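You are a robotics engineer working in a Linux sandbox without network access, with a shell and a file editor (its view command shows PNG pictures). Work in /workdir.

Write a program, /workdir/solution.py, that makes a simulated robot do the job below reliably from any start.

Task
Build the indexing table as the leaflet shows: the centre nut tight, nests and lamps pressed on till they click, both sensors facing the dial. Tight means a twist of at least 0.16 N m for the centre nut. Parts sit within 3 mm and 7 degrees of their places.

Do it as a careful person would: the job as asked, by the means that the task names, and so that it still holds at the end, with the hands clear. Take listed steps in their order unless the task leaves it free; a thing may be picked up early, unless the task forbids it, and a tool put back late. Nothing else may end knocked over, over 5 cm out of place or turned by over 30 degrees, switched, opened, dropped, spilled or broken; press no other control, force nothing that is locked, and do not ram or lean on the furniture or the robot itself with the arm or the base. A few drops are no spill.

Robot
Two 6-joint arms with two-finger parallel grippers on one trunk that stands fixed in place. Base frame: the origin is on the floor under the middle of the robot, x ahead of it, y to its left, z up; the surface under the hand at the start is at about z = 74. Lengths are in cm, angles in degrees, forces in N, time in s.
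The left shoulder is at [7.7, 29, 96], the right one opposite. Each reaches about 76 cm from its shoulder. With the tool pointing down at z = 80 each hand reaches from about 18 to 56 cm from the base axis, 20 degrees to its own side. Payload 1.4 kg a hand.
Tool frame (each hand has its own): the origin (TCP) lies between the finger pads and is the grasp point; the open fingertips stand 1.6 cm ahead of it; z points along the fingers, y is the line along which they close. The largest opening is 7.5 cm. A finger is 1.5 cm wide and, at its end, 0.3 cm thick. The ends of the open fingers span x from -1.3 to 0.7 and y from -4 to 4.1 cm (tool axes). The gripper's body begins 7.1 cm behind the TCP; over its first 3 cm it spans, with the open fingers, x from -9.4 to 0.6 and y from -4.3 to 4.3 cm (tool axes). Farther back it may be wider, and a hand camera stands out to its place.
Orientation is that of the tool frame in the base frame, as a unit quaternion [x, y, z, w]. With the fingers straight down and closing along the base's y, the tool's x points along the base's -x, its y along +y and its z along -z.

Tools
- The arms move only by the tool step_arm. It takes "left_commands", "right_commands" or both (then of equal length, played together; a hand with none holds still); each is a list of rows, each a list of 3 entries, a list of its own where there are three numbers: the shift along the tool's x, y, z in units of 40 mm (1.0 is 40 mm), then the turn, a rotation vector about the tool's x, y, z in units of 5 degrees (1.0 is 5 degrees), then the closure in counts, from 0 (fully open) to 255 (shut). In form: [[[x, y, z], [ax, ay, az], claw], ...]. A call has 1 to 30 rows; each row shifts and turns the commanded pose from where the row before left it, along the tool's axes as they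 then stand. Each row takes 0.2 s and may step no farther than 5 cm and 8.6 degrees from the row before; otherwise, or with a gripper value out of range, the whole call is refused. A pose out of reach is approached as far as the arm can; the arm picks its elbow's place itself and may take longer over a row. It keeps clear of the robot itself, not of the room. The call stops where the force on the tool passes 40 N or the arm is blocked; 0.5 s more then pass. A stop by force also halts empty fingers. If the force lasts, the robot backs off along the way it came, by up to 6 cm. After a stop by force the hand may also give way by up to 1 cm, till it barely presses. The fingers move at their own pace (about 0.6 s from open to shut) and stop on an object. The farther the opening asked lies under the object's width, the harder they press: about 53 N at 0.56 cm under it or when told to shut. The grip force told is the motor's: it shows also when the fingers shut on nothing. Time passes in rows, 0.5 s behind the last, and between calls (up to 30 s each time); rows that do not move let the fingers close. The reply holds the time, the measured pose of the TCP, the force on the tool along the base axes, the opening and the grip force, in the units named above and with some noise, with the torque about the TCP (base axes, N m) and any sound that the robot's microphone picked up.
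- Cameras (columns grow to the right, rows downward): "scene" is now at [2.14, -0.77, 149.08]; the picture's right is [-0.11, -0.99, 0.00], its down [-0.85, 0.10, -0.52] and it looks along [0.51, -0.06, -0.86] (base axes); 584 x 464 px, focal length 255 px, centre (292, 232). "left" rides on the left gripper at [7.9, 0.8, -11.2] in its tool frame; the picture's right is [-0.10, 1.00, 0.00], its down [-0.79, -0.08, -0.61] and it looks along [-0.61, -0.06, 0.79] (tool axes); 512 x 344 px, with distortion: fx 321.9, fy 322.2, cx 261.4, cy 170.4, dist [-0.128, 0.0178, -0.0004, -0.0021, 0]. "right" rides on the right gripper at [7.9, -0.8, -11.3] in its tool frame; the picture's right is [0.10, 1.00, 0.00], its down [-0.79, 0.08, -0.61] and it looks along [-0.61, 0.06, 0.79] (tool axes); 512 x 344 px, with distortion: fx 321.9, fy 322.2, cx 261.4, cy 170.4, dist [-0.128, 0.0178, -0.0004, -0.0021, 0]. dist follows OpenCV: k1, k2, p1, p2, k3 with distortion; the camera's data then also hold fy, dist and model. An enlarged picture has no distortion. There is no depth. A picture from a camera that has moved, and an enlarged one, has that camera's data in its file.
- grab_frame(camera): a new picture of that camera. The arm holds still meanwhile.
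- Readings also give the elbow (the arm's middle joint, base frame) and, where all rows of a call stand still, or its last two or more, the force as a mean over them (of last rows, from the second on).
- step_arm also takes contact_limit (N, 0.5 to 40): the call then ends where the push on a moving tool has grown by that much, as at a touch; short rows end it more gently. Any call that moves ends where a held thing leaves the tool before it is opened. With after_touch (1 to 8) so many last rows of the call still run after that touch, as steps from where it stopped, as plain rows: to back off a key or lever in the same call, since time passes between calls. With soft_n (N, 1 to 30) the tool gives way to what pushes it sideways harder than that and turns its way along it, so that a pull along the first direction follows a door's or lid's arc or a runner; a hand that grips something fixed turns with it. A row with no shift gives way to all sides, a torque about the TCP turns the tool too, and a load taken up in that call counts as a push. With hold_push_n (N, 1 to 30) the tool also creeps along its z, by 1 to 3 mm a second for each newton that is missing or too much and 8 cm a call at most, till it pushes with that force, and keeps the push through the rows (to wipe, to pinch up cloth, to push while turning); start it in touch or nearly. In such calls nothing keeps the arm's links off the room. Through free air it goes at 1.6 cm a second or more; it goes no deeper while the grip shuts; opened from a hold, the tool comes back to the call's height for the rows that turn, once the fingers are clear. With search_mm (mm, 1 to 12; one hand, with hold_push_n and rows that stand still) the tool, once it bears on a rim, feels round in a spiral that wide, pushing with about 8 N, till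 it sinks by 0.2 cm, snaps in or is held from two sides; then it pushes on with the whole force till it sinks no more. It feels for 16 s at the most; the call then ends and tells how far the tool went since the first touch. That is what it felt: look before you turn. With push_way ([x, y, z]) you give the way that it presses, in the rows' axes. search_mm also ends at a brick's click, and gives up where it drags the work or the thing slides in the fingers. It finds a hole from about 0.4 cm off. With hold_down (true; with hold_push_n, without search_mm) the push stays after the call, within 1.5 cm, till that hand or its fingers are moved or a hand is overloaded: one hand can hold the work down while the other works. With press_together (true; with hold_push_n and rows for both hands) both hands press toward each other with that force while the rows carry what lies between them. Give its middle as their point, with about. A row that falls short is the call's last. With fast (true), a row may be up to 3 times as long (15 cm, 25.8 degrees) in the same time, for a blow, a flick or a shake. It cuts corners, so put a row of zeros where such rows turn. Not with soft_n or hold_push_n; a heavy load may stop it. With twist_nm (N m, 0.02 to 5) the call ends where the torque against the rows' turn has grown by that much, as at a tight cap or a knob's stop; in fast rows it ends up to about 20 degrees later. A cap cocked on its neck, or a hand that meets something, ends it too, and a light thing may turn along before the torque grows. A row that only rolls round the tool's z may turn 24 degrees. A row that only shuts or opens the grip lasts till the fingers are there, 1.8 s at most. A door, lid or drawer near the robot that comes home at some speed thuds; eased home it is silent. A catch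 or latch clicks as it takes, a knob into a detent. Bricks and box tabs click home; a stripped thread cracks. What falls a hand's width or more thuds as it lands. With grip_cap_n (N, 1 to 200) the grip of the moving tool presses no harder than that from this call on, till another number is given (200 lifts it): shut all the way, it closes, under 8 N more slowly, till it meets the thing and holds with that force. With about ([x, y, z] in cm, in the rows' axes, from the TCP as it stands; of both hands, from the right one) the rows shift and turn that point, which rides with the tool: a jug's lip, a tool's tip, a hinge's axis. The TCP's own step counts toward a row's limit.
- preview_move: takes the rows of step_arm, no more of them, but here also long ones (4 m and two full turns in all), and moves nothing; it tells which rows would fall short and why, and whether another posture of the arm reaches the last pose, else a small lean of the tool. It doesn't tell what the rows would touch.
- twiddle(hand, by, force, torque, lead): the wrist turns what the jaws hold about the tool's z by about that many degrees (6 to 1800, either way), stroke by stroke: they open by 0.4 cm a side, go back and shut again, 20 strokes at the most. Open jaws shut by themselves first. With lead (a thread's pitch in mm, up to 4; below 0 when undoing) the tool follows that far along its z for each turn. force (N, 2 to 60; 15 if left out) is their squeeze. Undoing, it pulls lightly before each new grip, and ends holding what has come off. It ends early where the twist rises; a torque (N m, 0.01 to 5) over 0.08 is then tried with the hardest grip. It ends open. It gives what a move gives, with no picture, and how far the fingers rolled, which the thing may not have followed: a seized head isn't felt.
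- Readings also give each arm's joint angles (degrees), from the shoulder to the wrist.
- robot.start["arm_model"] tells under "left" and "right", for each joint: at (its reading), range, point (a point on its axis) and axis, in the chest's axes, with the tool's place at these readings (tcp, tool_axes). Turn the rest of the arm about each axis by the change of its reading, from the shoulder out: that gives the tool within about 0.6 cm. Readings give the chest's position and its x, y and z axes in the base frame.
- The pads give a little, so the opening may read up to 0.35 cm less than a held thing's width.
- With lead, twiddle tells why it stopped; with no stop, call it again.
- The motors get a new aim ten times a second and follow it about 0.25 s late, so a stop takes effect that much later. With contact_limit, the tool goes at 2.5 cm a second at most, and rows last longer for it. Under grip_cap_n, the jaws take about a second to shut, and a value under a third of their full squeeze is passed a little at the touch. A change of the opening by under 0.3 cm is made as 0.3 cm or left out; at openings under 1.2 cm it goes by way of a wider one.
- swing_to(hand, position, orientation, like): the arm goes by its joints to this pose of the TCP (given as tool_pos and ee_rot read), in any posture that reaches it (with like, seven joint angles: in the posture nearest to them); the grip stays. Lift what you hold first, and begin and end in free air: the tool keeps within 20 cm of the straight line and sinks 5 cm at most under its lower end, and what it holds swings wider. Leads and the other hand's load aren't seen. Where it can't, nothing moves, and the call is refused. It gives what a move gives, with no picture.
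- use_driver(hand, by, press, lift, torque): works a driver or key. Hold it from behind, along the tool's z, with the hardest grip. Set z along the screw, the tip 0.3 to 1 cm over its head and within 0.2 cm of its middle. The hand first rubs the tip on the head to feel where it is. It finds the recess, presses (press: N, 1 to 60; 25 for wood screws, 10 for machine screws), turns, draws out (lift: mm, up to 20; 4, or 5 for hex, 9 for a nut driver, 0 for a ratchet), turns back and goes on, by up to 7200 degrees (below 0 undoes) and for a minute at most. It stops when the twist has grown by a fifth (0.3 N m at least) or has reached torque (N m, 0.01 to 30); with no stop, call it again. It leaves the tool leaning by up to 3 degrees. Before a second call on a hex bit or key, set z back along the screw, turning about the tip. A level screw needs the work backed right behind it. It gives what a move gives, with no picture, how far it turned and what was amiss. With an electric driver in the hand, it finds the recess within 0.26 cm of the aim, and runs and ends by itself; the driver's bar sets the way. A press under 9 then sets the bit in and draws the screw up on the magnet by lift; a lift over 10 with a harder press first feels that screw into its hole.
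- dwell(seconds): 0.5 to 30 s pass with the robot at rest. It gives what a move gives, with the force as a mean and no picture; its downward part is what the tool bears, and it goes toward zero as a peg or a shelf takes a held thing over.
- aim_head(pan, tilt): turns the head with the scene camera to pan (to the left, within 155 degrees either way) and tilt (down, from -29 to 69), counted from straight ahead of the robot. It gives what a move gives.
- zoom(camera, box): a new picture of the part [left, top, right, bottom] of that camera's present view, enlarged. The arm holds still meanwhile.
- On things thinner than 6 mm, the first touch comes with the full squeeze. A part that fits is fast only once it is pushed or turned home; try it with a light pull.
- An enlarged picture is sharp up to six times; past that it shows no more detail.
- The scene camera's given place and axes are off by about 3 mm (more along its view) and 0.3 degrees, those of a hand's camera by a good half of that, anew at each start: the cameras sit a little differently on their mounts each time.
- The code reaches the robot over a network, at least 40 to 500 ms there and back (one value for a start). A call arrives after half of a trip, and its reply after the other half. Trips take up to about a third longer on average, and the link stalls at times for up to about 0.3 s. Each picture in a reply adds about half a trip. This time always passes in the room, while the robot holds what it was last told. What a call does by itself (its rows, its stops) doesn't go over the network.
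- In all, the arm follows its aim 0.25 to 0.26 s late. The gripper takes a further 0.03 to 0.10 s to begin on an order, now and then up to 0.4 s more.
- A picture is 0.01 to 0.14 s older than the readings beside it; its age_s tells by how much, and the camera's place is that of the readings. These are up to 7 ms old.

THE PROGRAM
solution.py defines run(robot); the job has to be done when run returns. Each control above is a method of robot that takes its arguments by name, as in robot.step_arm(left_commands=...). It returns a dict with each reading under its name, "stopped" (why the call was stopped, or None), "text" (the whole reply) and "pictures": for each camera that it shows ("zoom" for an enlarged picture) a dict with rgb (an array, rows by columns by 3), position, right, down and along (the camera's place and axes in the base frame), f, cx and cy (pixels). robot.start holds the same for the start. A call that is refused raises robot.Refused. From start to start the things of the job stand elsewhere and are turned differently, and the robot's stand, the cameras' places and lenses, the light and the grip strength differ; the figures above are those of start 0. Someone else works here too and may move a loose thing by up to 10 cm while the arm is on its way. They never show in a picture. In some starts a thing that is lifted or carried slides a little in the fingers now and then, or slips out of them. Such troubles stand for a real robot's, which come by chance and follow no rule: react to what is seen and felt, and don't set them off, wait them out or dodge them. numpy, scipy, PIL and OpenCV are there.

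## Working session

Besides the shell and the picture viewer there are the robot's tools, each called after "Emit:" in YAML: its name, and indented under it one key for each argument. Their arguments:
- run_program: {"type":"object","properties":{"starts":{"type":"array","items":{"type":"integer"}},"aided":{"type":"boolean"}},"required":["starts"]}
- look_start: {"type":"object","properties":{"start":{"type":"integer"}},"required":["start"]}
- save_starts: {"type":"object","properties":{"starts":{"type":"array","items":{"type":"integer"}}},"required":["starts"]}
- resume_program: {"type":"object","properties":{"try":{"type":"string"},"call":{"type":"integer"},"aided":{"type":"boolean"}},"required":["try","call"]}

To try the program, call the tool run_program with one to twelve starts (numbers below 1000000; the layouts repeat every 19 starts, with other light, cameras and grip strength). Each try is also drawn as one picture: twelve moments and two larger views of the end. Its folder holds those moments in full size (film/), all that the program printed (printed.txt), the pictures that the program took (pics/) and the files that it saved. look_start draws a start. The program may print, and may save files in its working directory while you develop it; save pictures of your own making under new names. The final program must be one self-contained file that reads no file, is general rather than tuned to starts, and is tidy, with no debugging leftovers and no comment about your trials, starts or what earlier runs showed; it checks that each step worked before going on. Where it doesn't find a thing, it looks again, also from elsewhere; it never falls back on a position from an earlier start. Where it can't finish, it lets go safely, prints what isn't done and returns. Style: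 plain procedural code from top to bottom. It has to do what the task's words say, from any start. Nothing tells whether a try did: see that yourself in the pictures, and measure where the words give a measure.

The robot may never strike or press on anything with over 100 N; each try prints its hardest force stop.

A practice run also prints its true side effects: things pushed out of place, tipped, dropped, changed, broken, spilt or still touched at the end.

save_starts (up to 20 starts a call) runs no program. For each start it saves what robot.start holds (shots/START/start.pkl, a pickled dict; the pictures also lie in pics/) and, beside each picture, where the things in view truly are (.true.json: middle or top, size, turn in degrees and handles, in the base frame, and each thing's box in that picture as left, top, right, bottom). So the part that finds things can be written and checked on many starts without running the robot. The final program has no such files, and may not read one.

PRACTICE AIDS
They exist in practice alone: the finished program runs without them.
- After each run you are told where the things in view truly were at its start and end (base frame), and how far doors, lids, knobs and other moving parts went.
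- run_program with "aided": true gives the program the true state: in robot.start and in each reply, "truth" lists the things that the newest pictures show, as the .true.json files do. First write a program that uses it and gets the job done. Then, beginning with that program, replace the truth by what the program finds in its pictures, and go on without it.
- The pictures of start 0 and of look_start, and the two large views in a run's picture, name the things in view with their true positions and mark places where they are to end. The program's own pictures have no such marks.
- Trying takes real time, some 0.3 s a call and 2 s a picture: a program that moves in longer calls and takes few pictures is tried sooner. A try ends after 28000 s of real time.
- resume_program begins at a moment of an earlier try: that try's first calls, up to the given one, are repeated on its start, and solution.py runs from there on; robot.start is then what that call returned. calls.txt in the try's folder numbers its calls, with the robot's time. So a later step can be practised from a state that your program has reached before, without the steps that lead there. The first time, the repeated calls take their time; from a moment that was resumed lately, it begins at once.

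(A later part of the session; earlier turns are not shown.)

Emit:
run_program:
  starts: [0,3,5,7,12,9]

```text
start 0: the program ran to its end; ended at 1327 s after 666 calls; force stops 0; side effects: index green lamp on the floor; picture: runs/025_start0/film.png
truly, at the start (base frame, cm): short bush middle [31.6, -18.4, 74.6], turned 41.0 degrees; tall bush middle [51.5, 18.7, 74.9], turned -76.0 degrees; drive crank middle [32.2, -30.2, 75.4], turned 146.0 degrees; star wheel middle [39.4, 37.1, 75.8], turned 179.0 degrees; dial plate middle [69.6, 38.9, 75.1], turned -157.0 degrees; red workpiece middle [48.1, -42.7, 75.2], turned -153.0 degrees; yellow workpiece middle [30.9, -9.7, 75.2], turned 45.0 degrees; green workpiece middle [34.9, -50.9, 75.2], turned 61.0 degrees; blue workpiece middle [67.4, -32.7, 75.2], turned -131.0 degrees; sensor post middle [37.6, 27.2, 77.6], turned 137.0 degrees; light sensor middle [48.7, 39.6, 75.4], turned -104.0 degrees; sensor post middle [61.8, 13.7, 77.6], turned -41.0 degrees; light sensor middle [31.7, 38.9, 75.4], turned 109.0 degrees; centre nut middle [31.3, 3.8, 74.8], turned 169.0 degrees; dial nest middle [45.3, -32.2, 74.9], turned 119.0 degrees; dial nest middle [45.7, -21.7, 74.9], turned 49.0 degrees
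truly, at the end (base frame, cm): short bush middle [46.0, -5.0, 77.2], turned 41.0 degrees; tall bush middle [46.0, 2.0, 77.5], turned 173.0 degrees; drive crank middle [46.0, -6.0, 79.2], turned -90.0 degrees; star wheel middle [46.0, 2.0, 80.2], turned 88.0 degrees; dial plate middle [46.0, 2.0, 82.1], turned 177.0 degrees; red workpiece middle [40.6, 2.3, 83.9], turned 115.0 degrees; yellow workpiece middle [45.7, -3.5, 83.9], turned -47.0 degrees; green workpiece middle [51.4, 1.7, 83.9], turned 40.0 degrees; blue workpiece middle [46.3, 7.4, 83.9], turned -104.0 degrees; sensor post middle [55.6, 2.0, 80.2], turned 91.0 degrees; light sensor middle [55.2, 1.9, 84.2], turned -88.0 degrees; sensor post middle [46.0, 11.6, 80.2], turned -90.0 degrees; light sensor middle [46.0, 11.1, 84.2], turned 0.0 degrees; centre nut middle [46.0, 2.0, 84.1], turned -131.0 degrees; dial nest middle [51.4, 1.7, 82.6], turned 148.0 degrees; dial nest middle [45.7, -3.4, 82.6], turned -113.0 degrees
green lamp: it doesn't go on
green lamp: it is not in sight
green lamp: it is not in sight
green lamp: it is not in sight
green lamp: it is not in sight
green lamp: it is not in sight

start 3: the program ran to its end; ended at 2215 s after 1048 calls; force stops 0; side effects: none; picture: runs/025_start3/film.png
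truly, at the start (base frame, cm): short bush middle [40.9, -32.7, 74.6], turned 149.0 degrees; tall bush middle [29.1, 49.5, 74.9], turned -147.0 degrees; drive crank middle [33.4, -23.6, 75.4], turned -161.0 degrees; star wheel middle [37.0, 26.3, 75.8], turned 45.0 degrees; dial plate middle [53.5, 30.6, 75.1], turned 173.0 degrees; red workpiece middle [31.1, -4.3, 75.2], turned 71.0 degrees; yellow workpiece middle [63.1, -32.6, 75.2], turned 161.0 degrees; green workpiece middle [66.9, -10.0, 75.2], turned -65.0 degrees; blue workpiece middle [50.0, -38.6, 75.2], turned -145.0 degrees; sensor post middle [48.8, 48.0, 77.6], turned 178.0 degrees; light sensor middle [71.1, 42.8, 75.4], turned -65.0 degrees; sensor post middle [64.9, 30.4, 77.6], turned -82.0 degrees; light sensor middle [35.4, 54.9, 75.4], turned -16.0 degrees; centre nut middle [32.6, 42.6, 74.8], turned -18.0 degrees; dial nest middle [44.1, -22.7, 74.9], turned -54.0 degrees; dial nest middle [73.9, -16.6, 74.9], turned 180.0 degrees
truly, at the end (base frame, cm): tall bush middle [46.0, 7.0, 77.5], turned 11.0 degrees; drive crank middle [46.0, -1.0, 79.2], turned -90.0 degrees; star wheel middle [46.0, 7.0, 80.2], turned 178.0 degrees; dial plate middle [46.0, 7.0, 82.1], turned 177.0 degrees; red workpiece middle [40.6, 7.3, 83.9], turned 58.0 degrees; yellow workpiece middle [45.7, 1.6, 83.9], turned 156.0 degrees; green workpiece middle [51.4, 6.7, 83.9], turned -67.0 degrees; blue workpiece middle [46.3, 12.3, 83.9], turned -177.0 degrees; sensor post middle [55.6, 7.0, 80.2], turned 91.0 degrees; light sensor middle [46.0, 16.2, 84.2], turned 1.0 degrees; sensor post middle [46.0, 16.6, 80.2], turned -180.0 degrees; light sensor middle [55.2, 7.0, 84.2], turned -89.0 degrees; centre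 nut middle [46.0, 7.0, 84.1], turned 92.0 degrees; dial nest middle [51.4, 6.7, 82.6], turned 14.0 degrees; dial nest middle [40.6, 7.3, 82.6], turned 126.0 degrees; dial nest middle [45.7, 1.6, 82.6], turned 106.0 degrees
nest for red: the jaws don't get round it
green lamp: it doesn't go on
green lamp: it doesn't go on
green lamp: it doesn't go on
green lamp: it doesn't go on
green lamp: it doesn't go on
green lamp: the jaws don't get round it

start 5: the program ran to its end; ended at 1699 s after 789 calls; force stops 0; side effects: index green lamp on the floor; picture: runs/025_start5/film.png
truly, at the start (base frame, cm): short bush middle [34.3, -13.0, 74.6], turned 39.0 degrees; tall bush middle [37.5, 18.3, 74.9], turned -6.0 degrees; drive crank middle [33.7, -28.8, 75.4], turned -89.0 degrees; star wheel middle [37.6, 29.9, 75.8], turned -140.0 degrees; dial plate middle [58.3, 45.2, 75.1], turned 14.0 degrees; yellow workpiece middle [43.2, -35.9, 75.2], turned 5.0 degrees; green workpiece middle [64.6, -14.0, 75.2], turned -93.0 degrees; blue workpiece middle [42.4, -49.1, 75.2], turned 24.0 degrees; sensor post middle [37.6, 46.8, 77.6], turned 44.0 degrees; light sensor middle [35.3, 41.1, 75.4], turned -49.0 degrees; sensor post middle [48.2, 30.0, 77.6], turned -61.0 degrees; light sensor middle [54.2, 20.2, 75.4], turned -102.0 degrees; centre nut middle [43.8, 42.2, 74.8], turned 142.0 degrees; dial nest middle [43.8, -42.2, 74.9], turned 116.0 degrees; dial nest middle [50.9, -33.9, 74.9], turned 145.0 degrees; dial nest middle [35.5, -42.6, 74.9], turned -158.0 degrees
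truly, at the end (base frame, cm): tall bush middle [46.0, 2.0, 77.5], turned 63.0 degrees; drive crank middle [46.0, -6.0, 79.2], turned -90.0 degrees; star wheel middle [46.0, 2.0, 80.2], turned 91.0 degrees; dial plate middle [46.0, 2.0, 82.1], turned 0.0 degrees; red workpiece middle [40.6, 2.0, 83.9], turned 50.0 degrees; yellow workpiece middle [46.0, -3.4, 83.9], turned -33.0 degrees; green workpiece middle [51.4, 2.0, 83.9], turned -93.0 degrees; blue workpiece middle [46.0, 7.4, 83.9], turned 4.0 degrees; sensor post middle [55.6, 2.0, 80.2], turned 90.0 degrees; light sensor middle [46.0, 11.2, 84.2], turned 0.0 degrees; sensor post middle [46.0, 11.6, 80.2], turned -90.0 degrees; light sensor middle [55.1, 2.0, 84.2], turned -89.0 degrees; centre nut middle [46.0, 2.0, 84.1], turned -179.0 degrees; dial nest middle [51.4, 2.0, 82.6], turned -175.0 degrees; dial nest middle [46.0, 7.4, 82.6], turned -136.0 degrees; dial nest middle [40.6, 2.0, 82.6], turned 100.0 degrees
star wheel: it doesn't go on
green lamp: it doesn't go on
green lamp: it is not in sight
green lamp: it is not in sight
green lamp: it is not in sight
green lamp: it is not in sight
green lamp: it is not in sight

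start 7: the program ran to its end; ended at 1941 s after 931 calls; force stops 0; side effects: none; picture: runs/025_start7/film.png
truly, at the start (base frame, cm): short bush middle [62.8, -21.2, 74.6], turned -5.0 degrees; tall bush middle [48.5, 46.2, 74.9], turned 120.0 degrees; drive crank middle [34.7, -27.3, 75.4], turned -38.0 degrees; star wheel middle [60.8, 18.5, 75.8], turned -140.0 degrees; dial plate middle [64.8, 36.7, 75.1], turned -30.0 degrees; red workpiece middle [55.5, -45.6, 75.2], turned -148.0 degrees; yellow workpiece middle [32.0, -41.0, 75.2], turned 109.0 degrees; green workpiece middle [38.3, -46.6, 75.2], turned 141.0 degrees; blue workpiece middle [60.2, -35.9, 75.2], turned -28.0 degrees; sensor post middle [36.9, 30.2, 77.6], turned 13.0 degrees; light sensor middle [34.3, 41.1, 75.4], turned 116.0 degrees; sensor post middle [45.6, 17.2, 77.6], turned 44.0 degrees; light sensor middle [48.3, 32.2, 75.4], turned 170.0 degrees; centre nut middle [39.2, 49.4, 74.8], turned 14.0 degrees; dial nest middle [54.7, -20.3, 74.9], turned 168.0 degrees; dial nest middle [47.6, -48.0, 74.9], turned -164.0 degrees
truly, at the end (base frame, cm): tall bush middle [46.0, 2.0, 77.5], turned -31.0 degrees; drive crank middle [46.0, -6.0, 79.2], turned -90.0 degrees; dial plate middle [46.0, 2.0, 82.1], turned -93.0 degrees; red workpiece middle [40.6, 2.2, 83.9], turned -140.0 degrees; yellow workpiece middle [45.7, -3.5, 83.9], turned 26.0 degrees; green workpiece middle [51.4, 1.8, 83.9], turned 119.0 degrees; blue workpiece middle [46.2, 7.3, 83.9], turned -40.0 degrees; sensor post middle [55.6, 2.0, 80.2], turned 90.0 degrees; light sensor middle [46.0, 11.1, 84.2], turned 0.0 degrees; sensor post middle [46.0, 11.6, 80.2], turned 90.0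 degrees; light sensor middle [55.2, 2.0, 84.2], turned -90.0 degrees; centre nut middle [46.0, 2.0, 84.1], turned 114.0 degrees; dial nest middle [40.6, 2.2, 82.6], turned -164.0 degrees; dial nest middle [46.2, 7.4, 82.6], turned -67.0 degrees; dial nest middle [45.8, -3.4, 82.6], turned 32.0 degrees; dial nest middle [51.4, 1.7, 82.6], turned 59.0 degrees
short bush: it isn't where it was
green lamp: it doesn't go on
green lamp: it doesn't go on
green lamp: it doesn't go on
green lamp: the jaws don't get round it
green lamp: it isn't where it was
green lamp: it doesn't go on

start 12: the program ran to its end; ended at 330 s after 197 calls; force stops 0; side effects: none; picture: runs/025_start12/film.png
truly, at the start (base frame, cm): short bush middle [52.4, -29.2, 74.6], turned -20.0 degrees; tall bush middle [48.5, 40.7, 74.9], turned 51.0 degrees; drive crank middle [51.5, -48.7, 75.4], turned 150.0 degrees; star wheel middle [69.4, 44.6, 75.8], turned -176.0 degrees; dial plate middle [54.0, 23.5, 75.1], turned -158.0 degrees; red workpiece middle [30.6, -26.8, 75.2], turned 171.0 degrees; yellow workpiece middle [31.0, -13.9, 75.2], turned -132.0 degrees; green workpiece middle [69.9, -25.3, 75.2], turned -64.0 degrees; blue workpiece middle [67.7, -37.0, 75.2], turned 21.0 degrees; sensor post middle [37.7, 24.8, 77.6], turned -41.0 degrees; light sensor middle [70.6, 30.4, 75.4], turned 138.0 degrees; sensor post middle [42.7, 38.9, 77.6], turned 84.0 degrees; light sensor middle [47.8, 48.8, 75.4], turned -20.0 degrees; centre nut middle [33.2, 12.5, 74.8], turned 32.0 degrees; dial nest middle [44.7, -23.8, 74.9], turned 64.0 degrees; dial nest middle [33.2, -45.6, 74.9], turned 116.0 degrees
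truly, at the end (base frame, cm): short bush middle [46.0, -5.0, 77.2], turned -159.0 degrees; tall bush middle [46.0, 2.0, 77.5], turned 31.0 degrees; drive crank middle [46.0, -6.0, 79.2], turned -90.0 degrees; star wheel middle [69.4, 44.6, 75.8], turned -176.0 degrees; dial plate middle [54.0, 23.5, 75.1], turned -158.0 degrees; red workpiece middle [30.6, -26.8, 75.2], turned 171.0 degrees; yellow workpiece middle [31.0, -13.9, 75.2], turned -132.0 degrees; green workpiece middle [69.9, -25.3, 75.2], turned -64.0 degrees; blue workpiece middle [67.7, -37.0, 75.2], turned 21.0 degrees; sensor post middle [37.7, 24.8, 77.6], turned -41.0 degrees; light sensor middle [70.6, 30.4, 75.4], turned 138.0 degrees; sensor post middle [42.7, 38.9, 77.6], turned 84.0 degrees; light sensor middle [47.8, 48.8, 75.4], turned -20.0 degrees; centre nut middle [33.2, 12.5, 74.8], turned 32.0 degrees; dial nest middle [44.7, -23.8, 74.9], turned 64.0 degrees; dial nest middle [33.2, -45.6, 74.9], turned 116.0 degrees
star wheel: it isn't where it was
star wheel: it isn't where it was
star wheel: it isn't where it was
star wheel: it isn't where it was
star wheel: it isn't where it was
star wheel: it isn't where it was

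start 9: the program ran to its end; ended at 1290 s after 686 calls; force stops 3, the hardest at 40 N; side effects: none; picture: runs/025_start9/film.png
truly, at the start (base frame, cm): short bush middle [50.0, -51.8, 74.6], turned 142.0 degrees; tall bush middle [31.1, 2.3, 74.9], turned 6.0 degrees; drive crank middle [30.7, -21.2, 75.4], turned -136.0 degrees; star wheel middle [31.9, 14.2, 75.8], turned 83.0 degrees; dial plate middle [54.0, 22.6, 75.1], turned -160.0 degrees; red workpiece middle [32.3, -39.8, 75.2], turned -116.0 degrees; yellow workpiece middle [41.1, -49.3, 75.2], turned -32.0 degrees; green workpiece middle [33.9, -10.1, 75.2], turned -136.0 degrees; blue workpiece middle [39.3, -35.8, 75.2], turned 45.0 degrees; sensor post middle [43.1, 43.3, 77.6], turned 78.0 degrees; light sensor middle [62.3, 44.7, 75.4], turned -113.0 degrees; sensor post middle [40.6, 20.0, 77.6], turned 122.0 degrees; light sensor middle [67.7, 0.4, 75.4], turned -106.0 degrees; centre nut middle [61.5, 4.4, 74.8], turned -110.0 degrees; dial nest middle [67.1, -37.1, 74.9], turned -125.0 degrees; dial nest middle [32.9, -32.4, 74.9], turned 26.0 degrees
truly, at the end (base frame, cm): tall bush middle [46.0, -3.0, 77.5], turned -113.0 degrees; drive crank middle [46.0, -11.0, 79.2], turned -90.0 degrees; star wheel middle [46.0, -3.0, 80.2], turned 90.0 degrees; dial plate middle [46.0, -3.0, 82.1], turned -91.0 degrees; red workpiece middle [40.6, -2.9, 83.9], turned -158.0 degrees; yellow workpiece middle [45.8, -8.5, 83.9], turned -92.0 degrees; green workpiece middle [51.4, -3.1, 83.9], turned -136.0 degrees; blue workpiece middle [46.2, 2.4, 83.9], turned -6.0 degrees; sensor post middle [46.0, 6.6, 80.2], turned -90.0 degrees; light sensor middle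 [55.1, -3.0, 84.2], turned -90.0 degrees; sensor post middle [55.6, -3.0, 80.2], turned 90.0 degrees; light sensor middle [68.6, -0.1, 75.4], turned -105.0 degrees; centre nut middle [46.0, -3.0, 84.1], turned 4.0 degrees; dial nest middle [40.6, -2.9, 82.6], turned -147.0 degrees; dial nest middle [46.1, 2.4, 82.6], turned -20.0 degrees; dial nest middle [45.8, -8.4, 82.6], turned 126.0 degrees
tall bush: it isn't where it was
tall bush: the arm met something
tall bush: the arm met something
tall bush: the arm met something
centre nut: the jaws missed it
left sensor: no hand gets at it
left sensor: no hand gets at it
left sensor: no hand gets at it
left sensor: no hand gets at it
left sensor: no hand gets at it
left sensor: no hand gets at it
```

```bash
cd /workdir && grep -E "CARRY|HOME|SEATED|TROUBLE|FAILED|CRASH|SURVEY|END|SLID" runs/025_start0/log.txt | cut -c1-170 | head -80
```

```text
[16 11] SURVEY 20 0.893 new: []
[40 58] CARRY tall bush -> tall bush left tilt 15.0 cost 1.864 from [51.08 18.73]
[58 102]   HOME tall bush 0 [ 0.06 -0.01 -0.08  0.05 -0.18 -0.04]
[63 106]   SEATED tall bush [ 0.04 -0.   -0.03  0.22  0.36 -0.  ] 1.0 52
[63 106] CARRY short bush -> short bush right tilt -0.0 cost 0.6 from [ 31.26 -18.43]
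[80 146]   HOME short bush 0 [ 0.01 -0.07 -0.07  0.   -0.14 -0.13]
[85 149]   SEATED short bush [ 0.    0.    0.04 -0.19 -0.08 -0.  ] 0.977 43
[85 149] CARRY crank -> crank right tilt -0.0 cost 0.633 from [ 32.74 -30.78]
[100 184]   HOME crank 0 [-0.11 -0.09 -0.14 -0.04  0.21  0.09]
[105 187]   SEATED crank [ 0.   -0.01  0.04 -0.    0.09  0.04] 0.891 275
[105 187] CARRY star wheel -> star wheel left tilt 15.0 cost 0.898 from [38.98 37.07]
[123 232]   HOME star wheel 0 [ 0.05 -0.06 -0.05 -0.02  0.06 -0.  ]
[128 235]   SEATED star wheel [ 0.01  0.01  0.02 -0.42  0.08  0.06] 0.885 355
[128 235] CARRY dial -> dial left tilt 43.0 cost 1.948 from [69.06 38.9 ]
[145 275]   HOME dial 0 [-0.15  0.02 -0.15  0.1   0.47 -0.04]
[150 278]   SEATED dial [-0.07  0.01  0.03  0.06 -0.02  0.02] 0.831 350
[150 278] CARRY nut -> centre nut left tilt 20.0 cost 1.008 from [30.93  3.77]
[165 309]   HOME centre nut 0 [ 0.08 -0.09  0.59 -0.27 -0.18  0.09]
[265 592]   SEATED centre nut [-0.03 -0.    0.08  0.01 -0.06 -0.  ] 0.739 92
[265 592] CARRY nest -> nest for blue right tilt 25.0 cost 0.713 from [ 55.42 -33.54]
[282 639]   HOME nest for blue 0 [ 0.03 -0.01 -0.2   0.09  0.2   0.18]
[287 642]   SEATED nest for blue [ 0.09 -0.05 -0.11  0.02 -0.07  0.  ] 1.0 45
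[287 642] CARRY nest -> nest for green right tilt 30.0 cost 0.889 from [ 45.05 -32.21]
[303 684]   HOME nest for green 0 [ 0.15  0.09 -0.13  0.44 -0.29 -0.09]
[308 688]   SEATED nest for green [ 0.04  0.   -0.04  0.15  0.01 -0.  ] 0.977 44
[308 688] CARRY nest -> nest for yellow right tilt -0.0 cost 0.099 from [ 45.4  -21.71]
[325 730]   HOME nest for yellow 0 [ 0.03  0.04 -0.17  0.26 -0.16  0.01]
[330 733]   SEATED nest for yellow [ 0.03 -0.   -0.08 -0.05  0.05  0.  ] 1.0 46
[330 733] CARRY nest -> nest for red left tilt 40.0 cost 2.86 from [64.61  4.44]
[347 775]   hold [ 0.02 -0.01  0.03 -0.   -0.08  0.  ] 0.604 loose [ 0.04 -0.01  0.1  -0.02 -0.08 -0.  ] 0.944 SLID
[355 792]   HOME nest for red 0 [ 0.12 -0.14 -0.12  0.27 -0.52 -0.23]
[360 795]   SEATED nest for red [-0.03  0.06 -0.02  0.16  0.14 -0.  ] 0.935 46
[360 795] CARRY blue workpiece -> blue workpiece right tilt 35.0 cost 1.474 from [ 67.14 -32.65]
[375 833]   HOME blue workpiece 0 [-0.04  0.06  0.08  0.23  0.24  0.23]
[380 837]   SEATED blue workpiece [ 0.02  0.    0.01 -0.12 -0.03  0.  ] 0.583 84
[380 837] CARRY green workpiece -> green workpiece right tilt 30.0 cost 0.889 from [ 34.69 -50.92]
[394 871]   HOME green workpiece 0 [ 0.    0.    0.07 -0.08 -0.05  0.02]
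[399 875]   SEATED green workpiece [-0.02  0.   -0.03  0.1  -0.26 -0.  ] 0.595 84
[399 875] CARRY yellow workpiece -> yellow workpiece right tilt 15.0 cost 0.222 from [30.58 -9.75]
[413 908]   HOME yellow workpiece 0 [ 0.03  0.03  0.14  0.02  0.04 -0.08]
[418 911]   SEATED yellow workpiece [ 0.02  0.01 -0.06  0.    0.02  0.  ] 0.476 82
[418 911] CARRY red workpiece -> red workpiece right tilt 15.0 cost 0.222 from [ 47.89 -42.67]
[432 943]   HOME red workpiece 0 [-0.02  0.05  0.16  0.03  0.13 -0.12]
[437 946]   SEATED red workpiece [-0.   -0.04  0.13 -0.04  0.01  0.  ] 0.536 84
[437 946] CARRY post -> far post left tilt 30.0 cost 3.536 from [37.17 27.12]
[454 991]   HOME far post 1 [-0.17 -0.07 -0.03  0.01  0.16 -0.13]
[459 996]   SEATED far post [ 0.01 -0.02 -0.02 -0.04  0.05  0.23] 0.818 55
[459 996] CARRY post -> left post left tilt 35.0 cost 1.21 from [61.35 13.74]
[473 1026]   HOME left post 0 [ 0.01 -0.01  0.    0.24  0.03  0.06]
[478 1030]   SEATED left post [0.05 0.03 0.02 0.07 0.62 0.51] 0.777 139
[478 1030] CARRY sensor -> far sensor left tilt 35.0 cost 1.899 from [48.68 39.46]
[502 1087]   HOME far sensor 3 [ 0.14  0.01 -0.02 -0.07 -0.04  1.53]
[507 1091]   SEATED far sensor [-0.03 -0.02  0.03  0.06  0.27  0.64] 0.847 118
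[507 1091] CARRY sensor -> left sensor left tilt 5.0 cost 0.656 from [30.79 38.71]
[521 1122]   HOME left sensor 0 [ 0.06 -0.1  -0.04 -0.28 -0.12  0.03]
[526 1126]   SEATED left sensor [ 0.01  0.    0.01 -0.1  -0.2  -0.24] 0.807 109
[526 1126] CARRY green lamp -> green lamp right tilt 30.0 cost 0.889 from [ 62.42 -19.65]
[548 1182]   hold [-0.01  0.    0.02  0.    0.08 -0.  ] 0.771 loose [-0.12 -0.01  0.06 -0.03  0.36  0.  ] 0.924 SLID
[588 1282] TROUBLE green lamp it doesn't go on
[608 1300] SURVEY 19 0.556 new: []
[608 1300] TROUBLE green lamp it is not in sight
[621 1306] SURVEY 19 0.56 new: []
[621 1306] TROUBLE green lamp it is not in sight
[634 1311] SURVEY 19 0.574 new: []
[634 1311] TROUBLE green lamp it is not in sight
[647 1316] SURVEY 19 0.583 new: []
[647 1316] TROUBLE green lamp it is not in sight
[660 1322] SURVEY 19 0.563 new: []
[660 1322] TROUBLE green lamp it is not in sight
[661 1322] FAILED green lamp
[666 1327] END 18 real 926.357
```

```bash
cd /workdir && awk '/checkpoint green_lamp/{f=1} f' runs/025_start0/log.txt | cut -c1-170 | head -90
```

```text
[526 1126] checkpoint green_lamp call 526
[526 1126] CARRY green lamp -> green lamp right tilt 30.0 cost 0.889 from [ 62.42 -19.65]
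[530 1137]    fit 209 green lamp share 0.80 n 150 [ 0.15  0.03 -0.12  0.01  0.01 -0.  ]
[530 1137]    fit 210 green lamp share 0.87 n 150 [ 0.07  0.   -0.05 -0.03  0.01 -0.  ]
[530 1137]   look green lamp 0.98 0.873 [-0.21 -0.22 -0.17] -0.0
[533 1146]    fit 211 green lamp share 0.94 n 152 [ 0.05 -0.02  0.01 -0.06  0.01 -0.  ]
[533 1146]    fit 212 green lamp share 0.94 n 152 [ 0.01 -0.   -0.01 -0.06  0.01 -0.  ]
[533 1146]   look green lamp 0.964 0.941 [-0.19 -0.01 -0.17] -0.0
[533 1146]   grip miss [ 0.   -0.2  -0.08] droop [-0.04 -0.1  -0.22  0.12  0.03  0.03]
[534 1147]   turn cost 0.442
[537 1153]    fit 213 green lamp share 0.79 n 118 [-0.02  0.03  0.01 -0.01 -0.   -0.  ]
[537 1153]    fit 214 green lamp share 0.84 n 119 [-0.17  0.02  0.06 -0.04  0.41 -0.  ]
[537 1153]   hold [-0.02  0.03  0.01 -0.01 -0.   -0.  ] 0.788 loose [-0.17  0.02  0.06 -0.04  0.41 -0.  ] 0.84 
[538 1153]    fit 215 model share 0.85 n 412 [ 0.01 -0.08 -0.13  0.14  0.01  0.1 ]
[539 1158]   hover 0 [-0.07 -0.13  0.96 -0.16  0.38 -0.12]
[540 1160]   sink 0 [-0.15 -0.13  0.49 -0.05  0.34 -0.08]
[541 1164]   hover 1 [ 0.18  0.04  1.29  0.02 -0.17  0.04]
[542 1166]   sink 0.288 [ 0.23  0.1   0.72  0.25 -0.46  0.09]
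[543 1169]   sink 0 [ 0.27  0.12  0.7   0.29 -0.57  0.09]
[544 1173]   hover 2 [ 0.05 -0.05  1.4   0.02  0.07  0.03]
[545 1175]   sink 0.405 [-0.17 -0.13  0.56 -0.04  0.39 -0.12]
[546 1177]   sink 0 [-0.17 -0.06  0.52 -0.05  0.29 -0.05]
[548 1182]    fit 216 green lamp share 0.77 n 118 [-0.01  0.    0.02  0.    0.08 -0.  ]
[548 1182]    fit 217 green lamp share 0.92 n 119 [-0.12 -0.01  0.06 -0.03  0.36  0.  ]
[548 1182]   hold [-0.01  0.    0.02  0.    0.08 -0.  ] 0.771 loose [-0.12 -0.01  0.06 -0.03  0.36  0.  ] 0.924 SLID
[549 1182]    fit 218 model share 0.85 n 400 [-0.04  0.03 -0.16  0.13  0.    0.16]
[550 1186]   hover 3 [ 0.   -0.11  1.14 -0.06  0.4   1.49]
[551 1188]   sink 0.143 [ 0.13 -0.1   0.82 -0.02 -0.36 -0.14]
[552 1192]   hover 4 [-0.23  0.05  1.32 -0.17  0.28 -1.5 ]
[553 1194]   sink 0.316 [-0.25 -0.12  0.71 -0.24  0.38  0.04]
[554 1196]   sink 0 [-0.26 -0.12  0.64 -0.25  0.4   0.05]
[555 1200]   hover 5 [-0.15 -0.16  1.28 -0.18  0.49  0.11]
[556 1203]   sink 0.28 [-0.17 -0.05  0.64 -0.04  0.43  0.07]
[557 1205]   sink 0 [-0.18 -0.06  0.62 -0.01  0.36  0.02]
[559 1209]    fit 219 green lamp share 0.91 n 119 [ 0.   -0.   -0.01 -0.02  0.08 -0.  ]
[559 1209]    fit 220 green lamp share 0.82 n 120 [-0.09 -0.01  0.   -0.03  1.17 -0.  ]
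[559 1209]   hold [ 0.   -0.   -0.01 -0.02  0.08 -0.  ] 0.908 loose [-0.09 -0.01  0.   -0.03  1.17 -0.  ] 0.817 
[560 1209]    fit 221 model share 0.83 n 390 [-0.02 -0.01 -0.13  0.08  0.01  0.08]
[561 1213]   hover 6 [-0.3  -0.07  1.28 -0.11  0.19  3.09]
[562 1216]   sink 0.275 [-0.07 -0.07  0.62 -0.02 -0.02 -0.1 ]
[563 1218]   sink 0 [-0.06 -0.08  0.61 -0.09 -0.02  0.02]
[564 1222]   hover 7 [ 0.18 -0.17  1.38  0.11  0.08 -3.  ]
[565 1224]   sink 0.381 [-0.02 -0.02  0.75  0.1   0.1   0.  ]
[566 1226]   sink 0 [ 0.18 -0.02  0.78  0.1  -0.38 -0.12]
[567 1230]   hover 8 [0.09 0.16 1.39 0.05 0.24 0.14]
[568 1233]   sink 0.39 [-0.36 -0.27  0.65 -0.42  0.79 -0.03]
[569 1235]   sink 0 [-0.35 -0.27  0.66 -0.41  0.79 -0.04]
[571 1239]    fit 222 green lamp share 0.88 n 119 [ 0.    0.   -0.01 -0.01  0.09 -0.  ]
[571 1239]    fit 223 green lamp share 0.83 n 119 [-0.04 -0.    0.   -0.03  0.99  0.  ]
[571 1239]   hold [ 0.    0.   -0.01 -0.01  0.09 -0.  ] 0.882 loose [-0.04 -0.    0.   -0.03  0.99  0.  ] 0.832 
[572 1239]    fit 224 model share 0.81 n 394 [ 0.   -0.09 -0.14  0.14  0.05  0.02]
[573 1243]   hover 9 [-0.09 -0.19  1.35 -0.08  0.23  0.03]
[574 1245]   sink 0.35 [ 0.13 -0.1   0.79  0.05 -0.07  0.03]
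[575 1248]   sink 0 [ 0.25 -0.05  0.77 -0.04 -0.45 -0.  ]
[576 1252]   hover 10 [ 0.32 -0.11  1.41 -0.05  0.   -4.87]
[577 1254]   sink 0.414 [ 0.06 -0.11  0.79 -0.1   0.02  0.01]
[578 1256]   sink 0 [ 0.2  -0.05  0.77  0.19 -0.53 -0.11]
[579 1260]   hover 11 [-0.01  0.26  1.3   0.22 -0.01  4.87]
[580 1262]   sink 0.3 [ 0.08 -0.17  0.81 -0.08 -0.33 -0.33]
[582 1267]    fit 225 green lamp share 0.90 n 119 [ 0.01 -0.    0.01 -0.01  0.13 -0.  ]
[582 1267]    fit 226 green lamp share 0.84 n 120 [-0.08 -0.01  0.02 -0.03  1.26  0.  ]
[582 1267]   hold [ 0.01 -0.    0.01 -0.01  0.13 -0.  ] 0.899 loose [-0.08 -0.01  0.02 -0.03  1.26  0.  ] 0.842 
[583 1267]    fit 227 model share 0.82 n 391 [ 0.   -0.05 -0.14  0.11  0.03  0.04]
[584 1271]   hover 12 [-0.3   0.03  1.38 -0.23  0.19 -0.  ]
[585 1273]   sink 0.383 [ 0.01  0.06  0.66 -0.06 -0.06  0.03]
[586 1276]   sink 0 [ 0.01  0.06  0.62 -0.   -0.2   0.03]
[587 1280]   hover 13 [-0.23 -0.34  1.04 -0.41  0.49 -0.09]
[588 1282]   sink 0.036 [ 0.22  0.2   0.82  0.21 -0.66  0.03]
[588 1282] TROUBLE green lamp it doesn't go on
[591 1284]   turn cost 0.462
[592 1288]    step_arm r 16  F [0.5, 0.4, 0.4] gap 3.25 53.1  {'right hand out of reach, approached as far as the arm can': "row 15 (row 15: the arm would meet the robot'
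[593 1288]    fit 228 green lamp share 0.79 n 118 [ 0.02  0.    0.    0.    0.06 -0.  ]
[593 1288]    fit 229 green lamp share 0.80 n 118 [ 0.09  0.01 -0.03  0.03  0.58 -0.  ]
[593 1288]   hold [ 0.02  0.    0.    0.    0.06 -0.  ] 0.788 loose [ 0.09  0.01 -0.03  0.03  0.58 -0.  ] 0.797 
[594 1291]   sink 3.146 [-0.58 -0.71  4.75 -1.39  1.81  0.09]
[596 1293]    step_arm r 1  F [0.1, -0.3, -0.1] gap 4.95 0.0  {'heard': 'thud'}
[597 1294]    step_arm r 4  F [-1.2, -0.6, -0.7] gap 4.95 0.0  {'heard': 'thud, thud'}
[599 1300]    step_arm r 21  F [0.6, -1.3, -0.8] gap 5.96 0.1  {'right hand out of reach, approached as far as the arm can': 'row 20 (row 20: joint 4 at its end (1 is at 
[608 1300]   before [('green lamp', array([30.42, -0.71])), ('red lamp', array([ 65.07, -42.9 ]))]
[608 1300] SURVEY 19 0.556 new: []
[608 1300] TROUBLE green lamp it is not in sight
[612 1306]    step_arm r 4  F [-1.1, 2.0, -3.0] gap 6.95 0.1  {'right hand out of reach, approached as far as the arm can': 'row 2 (row 2: joint 4 at its end (1 is at the
[621 1306]   before [('red lamp', array([ 65.08, -42.9 ]))]
[621 1306] SURVEY 19 0.56 new: []
[621 1306] TROUBLE green lamp it is not in sight
[625 1311]    step_arm r 4  F [-1.1, 1.4, -0.7] gap 7.46 0.1  {'right hand out of reach, approached as far as the arm can': 'row 1 (row 1: joint 4 at its end (1 is at the
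[634 1311]   before [('red lamp', array([ 65.08, -42.91]))]
[634 1311] SURVEY 19 0.574 new: []
[634 1311] TROUBLE green lamp it is not in sight
[638 1316]    step_arm r 5  F [-0.5, 0.9, -0.3] gap 7.46 0.1  {'right hand out of reach, approached as far as the arm can': 'row 2 (row 2: joint 4 at its end (1 is at the
```

```bash
cd /workdir && grep -E "out of reach" runs/025_start*/log.txt | cut -c1-330 | awk 'NR<=14'; cat lib.py | head -40; cat mont.py
```

```text
runs/025_start0/log.txt:[592 1288]    step_arm r 16  F [0.5, 0.4, 0.4] gap 3.25 53.1  {'right hand out of reach, approached as far as the arm can': "row 15 (row 15: the arm would meet the robot's body; short by 1.0 cm and 0.0 degrees)"}
runs/025_start0/log.txt:[599 1300]    step_arm r 21  F [0.6, -1.3, -0.8] gap 5.96 0.1  {'right hand out of reach, approached as far as the arm can': 'row 20 (row 20: joint 4 at its end (1 is at the shoulder); short by 2.0 cm and 2.0 degrees)'}
runs/025_start0/log.txt:[612 1306]    step_arm r 4  F [-1.1, 2.0, -3.0] gap 6.95 0.1  {'right hand out of reach, approached as far as the arm can': 'row 2 (row 2: joint 4 at its end (1 is at the shoulder); short by 2.4 cm and 2.0 degrees)'}
runs/025_start0/log.txt:[625 1311]    step_arm r 4  F [-1.1, 1.4, -0.7] gap 7.46 0.1  {'right hand out of reach, approached as far as the arm can': 'row 1 (row 1: joint 4 at its end (1 is at the shoulder); short by 1.0 cm and 1.0 degrees)'}
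runs/025_start0/log.txt:[638 1316]    step_arm r 5  F [-0.5, 0.9, -0.3] gap 7.46 0.1  {'right hand out of reach, approached as far as the arm can': 'row 2 (row 2: joint 4 at its end (1 is at the shoulder); short by 3.7 cm and 4.0 degrees)'}
runs/025_start0/log.txt:[651 1322]    step_arm r 6  F [-0.8, 1.5, -1.0] gap 7.46 0.0  {'right hand out of reach, approached as far as the arm can': 'row 2 (row 2: joint 4 at its end (1 is at the shoulder); short by 3.6 cm and 4.0 degrees)'}
runs/025_start0/log.txt:[664 1327]    step_arm r 7  F [0.8, -1.2, 1.1] gap 7.46 0.0  {'right hand out of reach, approached as far as the arm can': 'row 2 (row 2: joint 4 at its end (1 is at the shoulder); short by 2.5 cm and 3.0 degrees)'}
runs/025_start3/log.txt:[610 1318]    step_arm l 30  F [-0.2, -0.3, -0.1] gap 2.5 57.7  {'left hand out of reach, approached as far as the arm can': "row 30 (row 30: the arm would meet the robot's body; short by 2.1 cm and 1.0 degrees)"}
runs/025_start3/log.txt:[613 1321]    step_arm l 8  F [0.2, 3.3, 1.2] gap 2.5 58.3  {'left hand out of reach, approached as far as the arm can': "row 8 (row 8: the arm would meet the robot's body; short by 0.5 cm and 1.0 degrees)"}
runs/025_start3/log.txt:[728 1564]    step_arm r 15  F [-0.5, -0.6, 0.6] gap 4.95 0.1  {'right hand out of reach, approached as far as the arm can': "row 4 (row 4: the arm would meet the robot's body; short by 0.4 cm and 0.0 degrees)"}
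runs/025_start3/log.txt:[783 1695]    step_arm r 8  F [-2.2, -1.9, 4.4] gap 3.25 58.0  {'right hand out of reach, approached as far as the arm can': "row 8 (row 8: the arm would meet the robot's body; short by 0.3 cm and 1.0 degrees)"}
runs/025_start3/log.txt:[1034 2202]    step_arm r 17  F [-1.0, -1.4, 1.0] gap 4.92 0.1  {'right hand out of reach, approached as far as the arm can': "row 6 (row 6: the arm would meet the robot's body; short by 0.9 cm and 1.0 degrees)"}
runs/025_start3/log.txt:[1035 2204]    step_arm r 16  F [-0.3, -0.5, 0.8] gap 4.92 0.1  {'right hand out of reach, approached as far as the arm can': "row 2 (row 2: the arm would meet the robot's body; short by 0.9 cm and 1.0 degrees)"}
runs/025_start3/log.txt:[1037 2205]    step_arm r 15  F [0.9, 0.2, 0.7] gap 4.92 0.2  {'right hand out of reach, approached as far as the arm can': "row 1 (row 1: the arm would meet the robot's body; short by 0.7 cm and 1.0 degrees)"}
import glob,pickle,time,os
for f in sorted(glob.glob('/workdir/src/[1-9]_*.py')): exec(compile(open(f).read(),f,'exec'))
np.set_printoptions(precision=2,suppress=True,linewidth=170)
def draw(view,items,sc=1,blockers=()):
    im=cv2.resize(np.clip(view['rgb'][:,:,::-1],0,255).astype(np.uint8),None,fx=sc,fy=sc,interpolation=cv2.INTER_CUBIC)
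    for (model,T),col in zip(items,[(0,255,255),(255,0,255),(0,255,0),(0,128,255)]*19):
        X,u,n=visible_edges(view,model,T,blockers)
        for x,y in (u+.5)*sc-.5: cv2.circle(im,(int(x*16),int(y*16)),10,col,-1,cv2.LINE_AA,4)
    return im
def sheet(ims,cols,fn='v/a.png',sc=1):
    h=max(i.shape[0] for i in ims); w=max(i.shape[1] for i in ims); M=np.zeros((-(-len(ims)//cols)*h,cols*w,3),np.uint8)
    for k,i in enumerate(ims): r,c=divmod(k,cols); M[r*h:r*h+i.shape[0],c*w:c*w+i.shape[1]]=i
    cv2.imwrite(fn,cv2.resize(M,None,fx=sc,fy=sc,interpolation=cv2.INTER_AREA))
def log(*a): pass
import sys,cv2,numpy as np
# usage: mont.py out cols scale files...
out=sys.argv[1]; cols=int(sys.argv[2]); sc=float(sys.argv[3]); fs=sys.argv[4:]
ims=[cv2.imread(f) for f in fs]
ims=[cv2.resize(i,None,fx=sc,fy=sc,interpolation=cv2.INTER_AREA if sc<1 else cv2.INTER_CUBIC) for i in ims]
h=max(i.shape[0] for i in ims); w=max(i.shape[1] for i in ims)
rows=(len(ims)+cols-1)//cols
M=np.zeros((rows*h,cols*w,3),np.uint8)
for k,i in enumerate(ims):
    r,c=divmod(k,cols); M[r*h:r*h+i.shape[0],c*w:c*w+i.shape[1]]=i
    p=fs[k].split('/'); lab=p[-1][:-4] if p[0]=='runs' else '/'.join(p[-3:])[:-4]
    cv2.putText(M,lab,(c*w+3,r*h+12),0,0.42,(0,255,255),1)
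cv2.imwrite(out,M)
```

```bash
cd /workdir && python3 mont.py v/a.png 3 1 runs/025_start0/f/{211,213,215,217,218}.jpg runs/025_start0/s_trouble*.jpg 2>&1 | tail -1; ls runs/025_start0 | head -70 | tr '\n' ' '
```

```text
calls.txt ck_blue_workpiece.pkl ck_centre_nut.pkl ck_crank.pkl ck_dial.pkl ck_end.pkl ck_far_post.pkl ck_far_sensor.pkl ck_green_lamp.pkl ck_green_workpiece.pkl ck_left_post.pkl ck_left_sensor.pkl ck_nest_for_blue.pkl ck_nest_for_green.pkl ck_nest_for_red.pkl ck_nest_for_yellow.pkl ck_red_workpiece.pkl ck_short_bush.pkl ck_star_wheel.pkl ck_tall_bush.pkl ck_yellow_workpiece.pkl f film film.png log.txt pics printed.txt s_end.jpg s_trouble588.jpg s_trouble608.jpg s_trouble621.jpg s_trouble634.jpg s_trouble647.jpg s_trouble660.jpg solution.py survey16.jpg survey16.pkl survey16.png survey608.jpg survey608.pkl survey608.png survey621.jpg survey621.pkl survey621.png survey634.jpg survey634.pkl survey634.png survey647.jpg survey647.pkl survey647.png survey660.jpg survey660.pkl survey660.png 
```

```bash
cd /workdir && python3 mont.py v/a.png 3 1 runs/025_start0/f/{211,213,215,217,218}.jpg runs/025_start0/s_end.jpg
```

```text
(no output)
```

View /workdir/v/a.png

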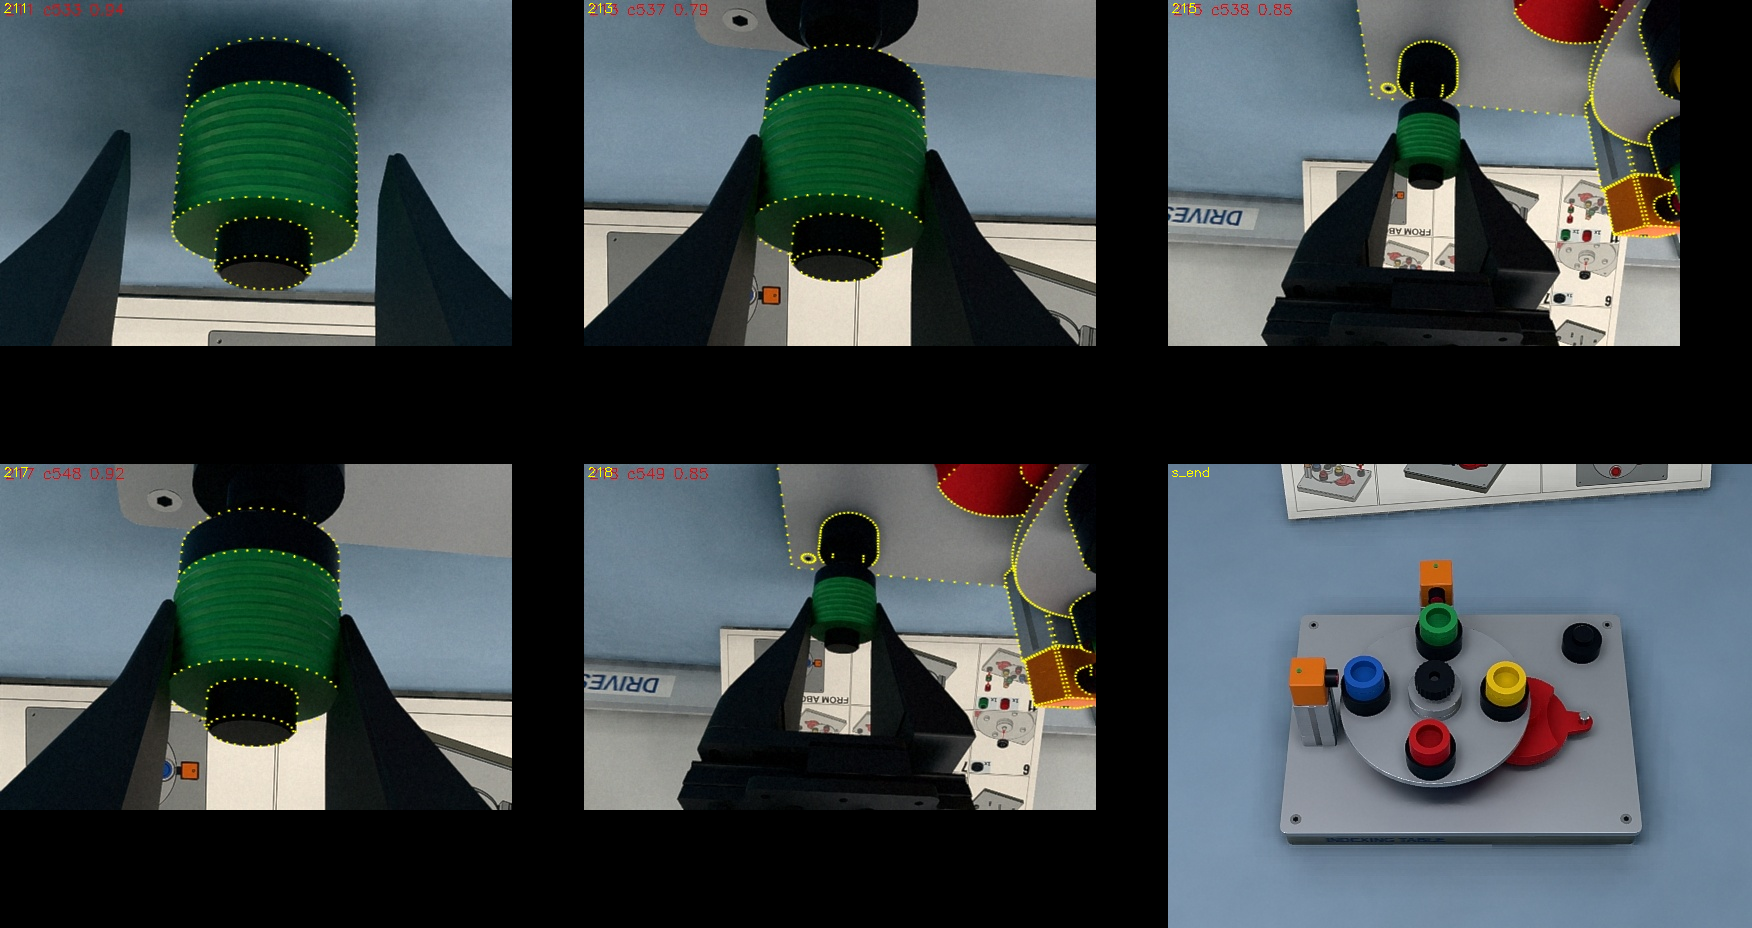

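```bash
cd /workdir && for s in 0 3 5 7 9; do echo == $s; awk '/checkpoint nest_for_blue/{f=1} /checkpoint blue_workpiece/{f=0} f' runs/025_start$s/log.txt | grep -E "hover|sink|click|heard|pull" | cut -c1-110 | sed 's/^\[[0-9 ]*\] *//' | awk '{printf "%s | ", $0} /click/{print ""}' | sed -E 's/\[ *([-0-9.]+) +([-0-9.]+) +([-0-9.]+)[^]]*\]/(\1 \2 \3)/g; s/step_arm [lr] [0-9]+  F//g; s/gap [0-9. ]+//g' | cut -c1-420; done
```

```text
== 0
hover 0 (-0.04 -0.05 1.1) | sink 0.101 (-0.05 0.11 -0.1) | sink 0 (-0.02 0.09 -0.11) |  [-1.9, 1.0, 13.9] {'heard': 'snap'} | click True right [-1.9, 1.0, 13.9] | 
hover 0 (0.06 -0.01 1.36) | sink 0.357 (-0.01 -0.06 0.28) | sink 0 (0.01 -0.06 -0.04) |  [0.8, 0.8, 13.7] {'heard': 'snap'} | click True right [0.8, 0.8, 13.7] | 
hover 0 (0.09 0.08 1.26) | sink 0.26 (0.11 0.14 0.03) | sink 0 (0.03 0.13 -0.05) |  [-0.7, -0.7, 14.0] {'heard': 'snap'} | click True right [-0.7, -0.7, 14.0] | 
hover 0 (0.1 -0.03 1.29) | sink 0.286 (0.04 0.01 0.14) | sink 0 (0.07 -0.03 -0.02) |  [-2.8, 0.3, 5.0] stopped in row 7 (left hand): the arm was blocked; | click True left [0.7, -0.7, -0.6] | 
== 3
hover 0 (0.21 -0.13 1.3) | sink 0.295 (-0.13 -0.05 -0.03) | sink 0 (-0.08 -0.06 -0.15) |  [0.2, 0.1, 1.0] stopped in row 19 (right hand): the arm was blocke | click True right [1.5, 2.6, -0.5] | 
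hover 0 (0.02 0.04 1.23) | sink 0.234 (0.05 -0.03 0.27) | sink 0 (0.03 0.02 -0.07) |  [0.5, -0.8, 0.2] stopped in row 19 (right hand): the arm was block | click True right [-3.5, -2.4, -2.6] | 
hover 0 (0.13 -0.06 1.44) | sink 0.441 (-0.13 0.09 0.42) | sink 0 (0.01 0.03 0.15) |  [-0.3, -1.4, 13.7] {'heard': 'snap'} | click True left [-0.3, -1.4, 13.7] | 
hover 0 (0.1 -0.1 1.35) | sink 0.35 (-0.01 -0.06 -0.04) | sink 0 (0.04 -0.05 -0.09) |  [0.5, 0.9, 15.5] {'heard': 'snap'} | click True right [0.5, 0.9, 15.5] | 
== 5
hover 0 (-0.04 -0.03 1.14) | sink 0.137 (-0.03 0.09 -0.09) | sink 0 (-0.02 0.07 -0.05) |  [0.5, 0.9, 16.1] {'heard': 'snap'} | click True right [0.5, 0.9, 16.1] | 
hover 0 (-0.05 -0.01 1.14) | sink 0.138 (0.01 -0.08 -0.06) | sink 0 (0.01 -0.12 -0.08) |  [-0.4, -0.5, 4.6] stopped in row 30 (right hand): the arm was blo | click True right [-3.0, -1.0, -1.5] | 
hover 0 (-0.06 -0.11 1.3) | sink 0.298 (-0.04 -0.1 0.28) | sink 0 (-0.07 -0.1 -0.09) |  [1.4, 0.1, 16.0] {'heard': 'snap'} | click True right [1.4, 0.1, 16.0] | 
hover 0 (0.02 0.01 1.18) | sink 0.179 (0.02 -0.01 0.35) | sink 0 (0.06 0.01 -0.06) |  [-0.9, 0.0, 15.7] {'heard': 'snap'} | click True right [-0.9, 0.0, 15.7] | 
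== 7
hover 0 (0.15 0.11 0.97) | sink 0 (0.09 0.18 -0.16) |  [-1.7, -0.8, 15.4] {'heard': 'snap'} | click True right [-1.7, -0.8, 15.4] | 
hover 0 (0.06 0.02 1.38) | sink 0.377 (-0.04 0.03 0.28) | sink 0 (-0. 0.01 -0.06) |  [1.1, 1.3, 2.8] stopped in row 7 (right hand): the arm was blocked; | click True right [2.5, 1.3, 0.1] | 
hover 0 (0.07 -0.02 1.59) | sink 0.585 (0.01 0.07 0.34) | sink 0 (0.06 0.04 -0.1) |  [0.1, 0.4, 17.0] {'heard': 'snap'} | click True right [0.1, 0.4, 17.0] | 
hover 0 (0.07 -0.16 1.26) | sink 0.262 (-0. -0.14 0.36) | sink 0 (0.04 -0.16 0.33) | hover 1 (0.03 -0.2 1.35) | sink 0.35 (-0.09 -0.01 -0.06) | sink 0 (-0.05 0.1 -0.11) |  [-2.0, -0.4, 24.4] {'heard': 'snap'} | click True right [-2.0, -0.4, 24.4] | 
== 9
hover 0 (0.06 0.21 1.62) | sink 0.623 (-0.01 -0.21 0.31) | sink 0 (-0.02 -0.17 0.2) | click False right [-2.4, -3.2, 0.3] | 
pull 1.269 | hover 1 (0.07 0.07 1.05) | sink 0.055 (-0.02 -0.34 0.06) | sink 0 (-0.02 -0.22 -0.14) |  [2.8, 4.4, 26.7] {'heard': 'snap'} | click True right [2.8, 4.4, 26.7] | 
hover 0 (0.14 0.07 0.96) | sink 0 (0.18 0.04 -0.16) |  [3.5, 1.4, 19.9] {'heard': 'snap'} | click True right [3.5, 1.4, 19.9] | 
hover 0 (0.05 0.27 1.35) | sink 0.355 (0.15 -0.07 0.18) | sink 0 (0.07 -0.07 -0.13) |  [0.4, 0.2, 19.0] {'heard': 'snap'} | click True right [0.4, 0.2, 19.0] | 
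hover 0 (0.1 0.02 1.42) | sink 0.417 (0.13 0.19 0.5) | sink 0 (0.21 0.12 0.37) | hover 1 (0. -0.17 1.1) | sink 0.1 (-0.06 -0.23 0.42) | sink 0 (-0.03 -0.18 0.39) | hover 2 (0.1 0.13 1.39) | sink 0.392 (0. 0.08 0.47) | sink 0 (0.05 0.1 0.39) | hover 3 (-0.1 -0.36 1.06) | sink 0.062 (-0.02 -0.01 0.31) | sink 0 (0.01 -0.03 0.23) |  [2.7, 1.6, 25.4] {'heard': 'snap'} | click True right [2.7, 1.6, 25.4] | 
```

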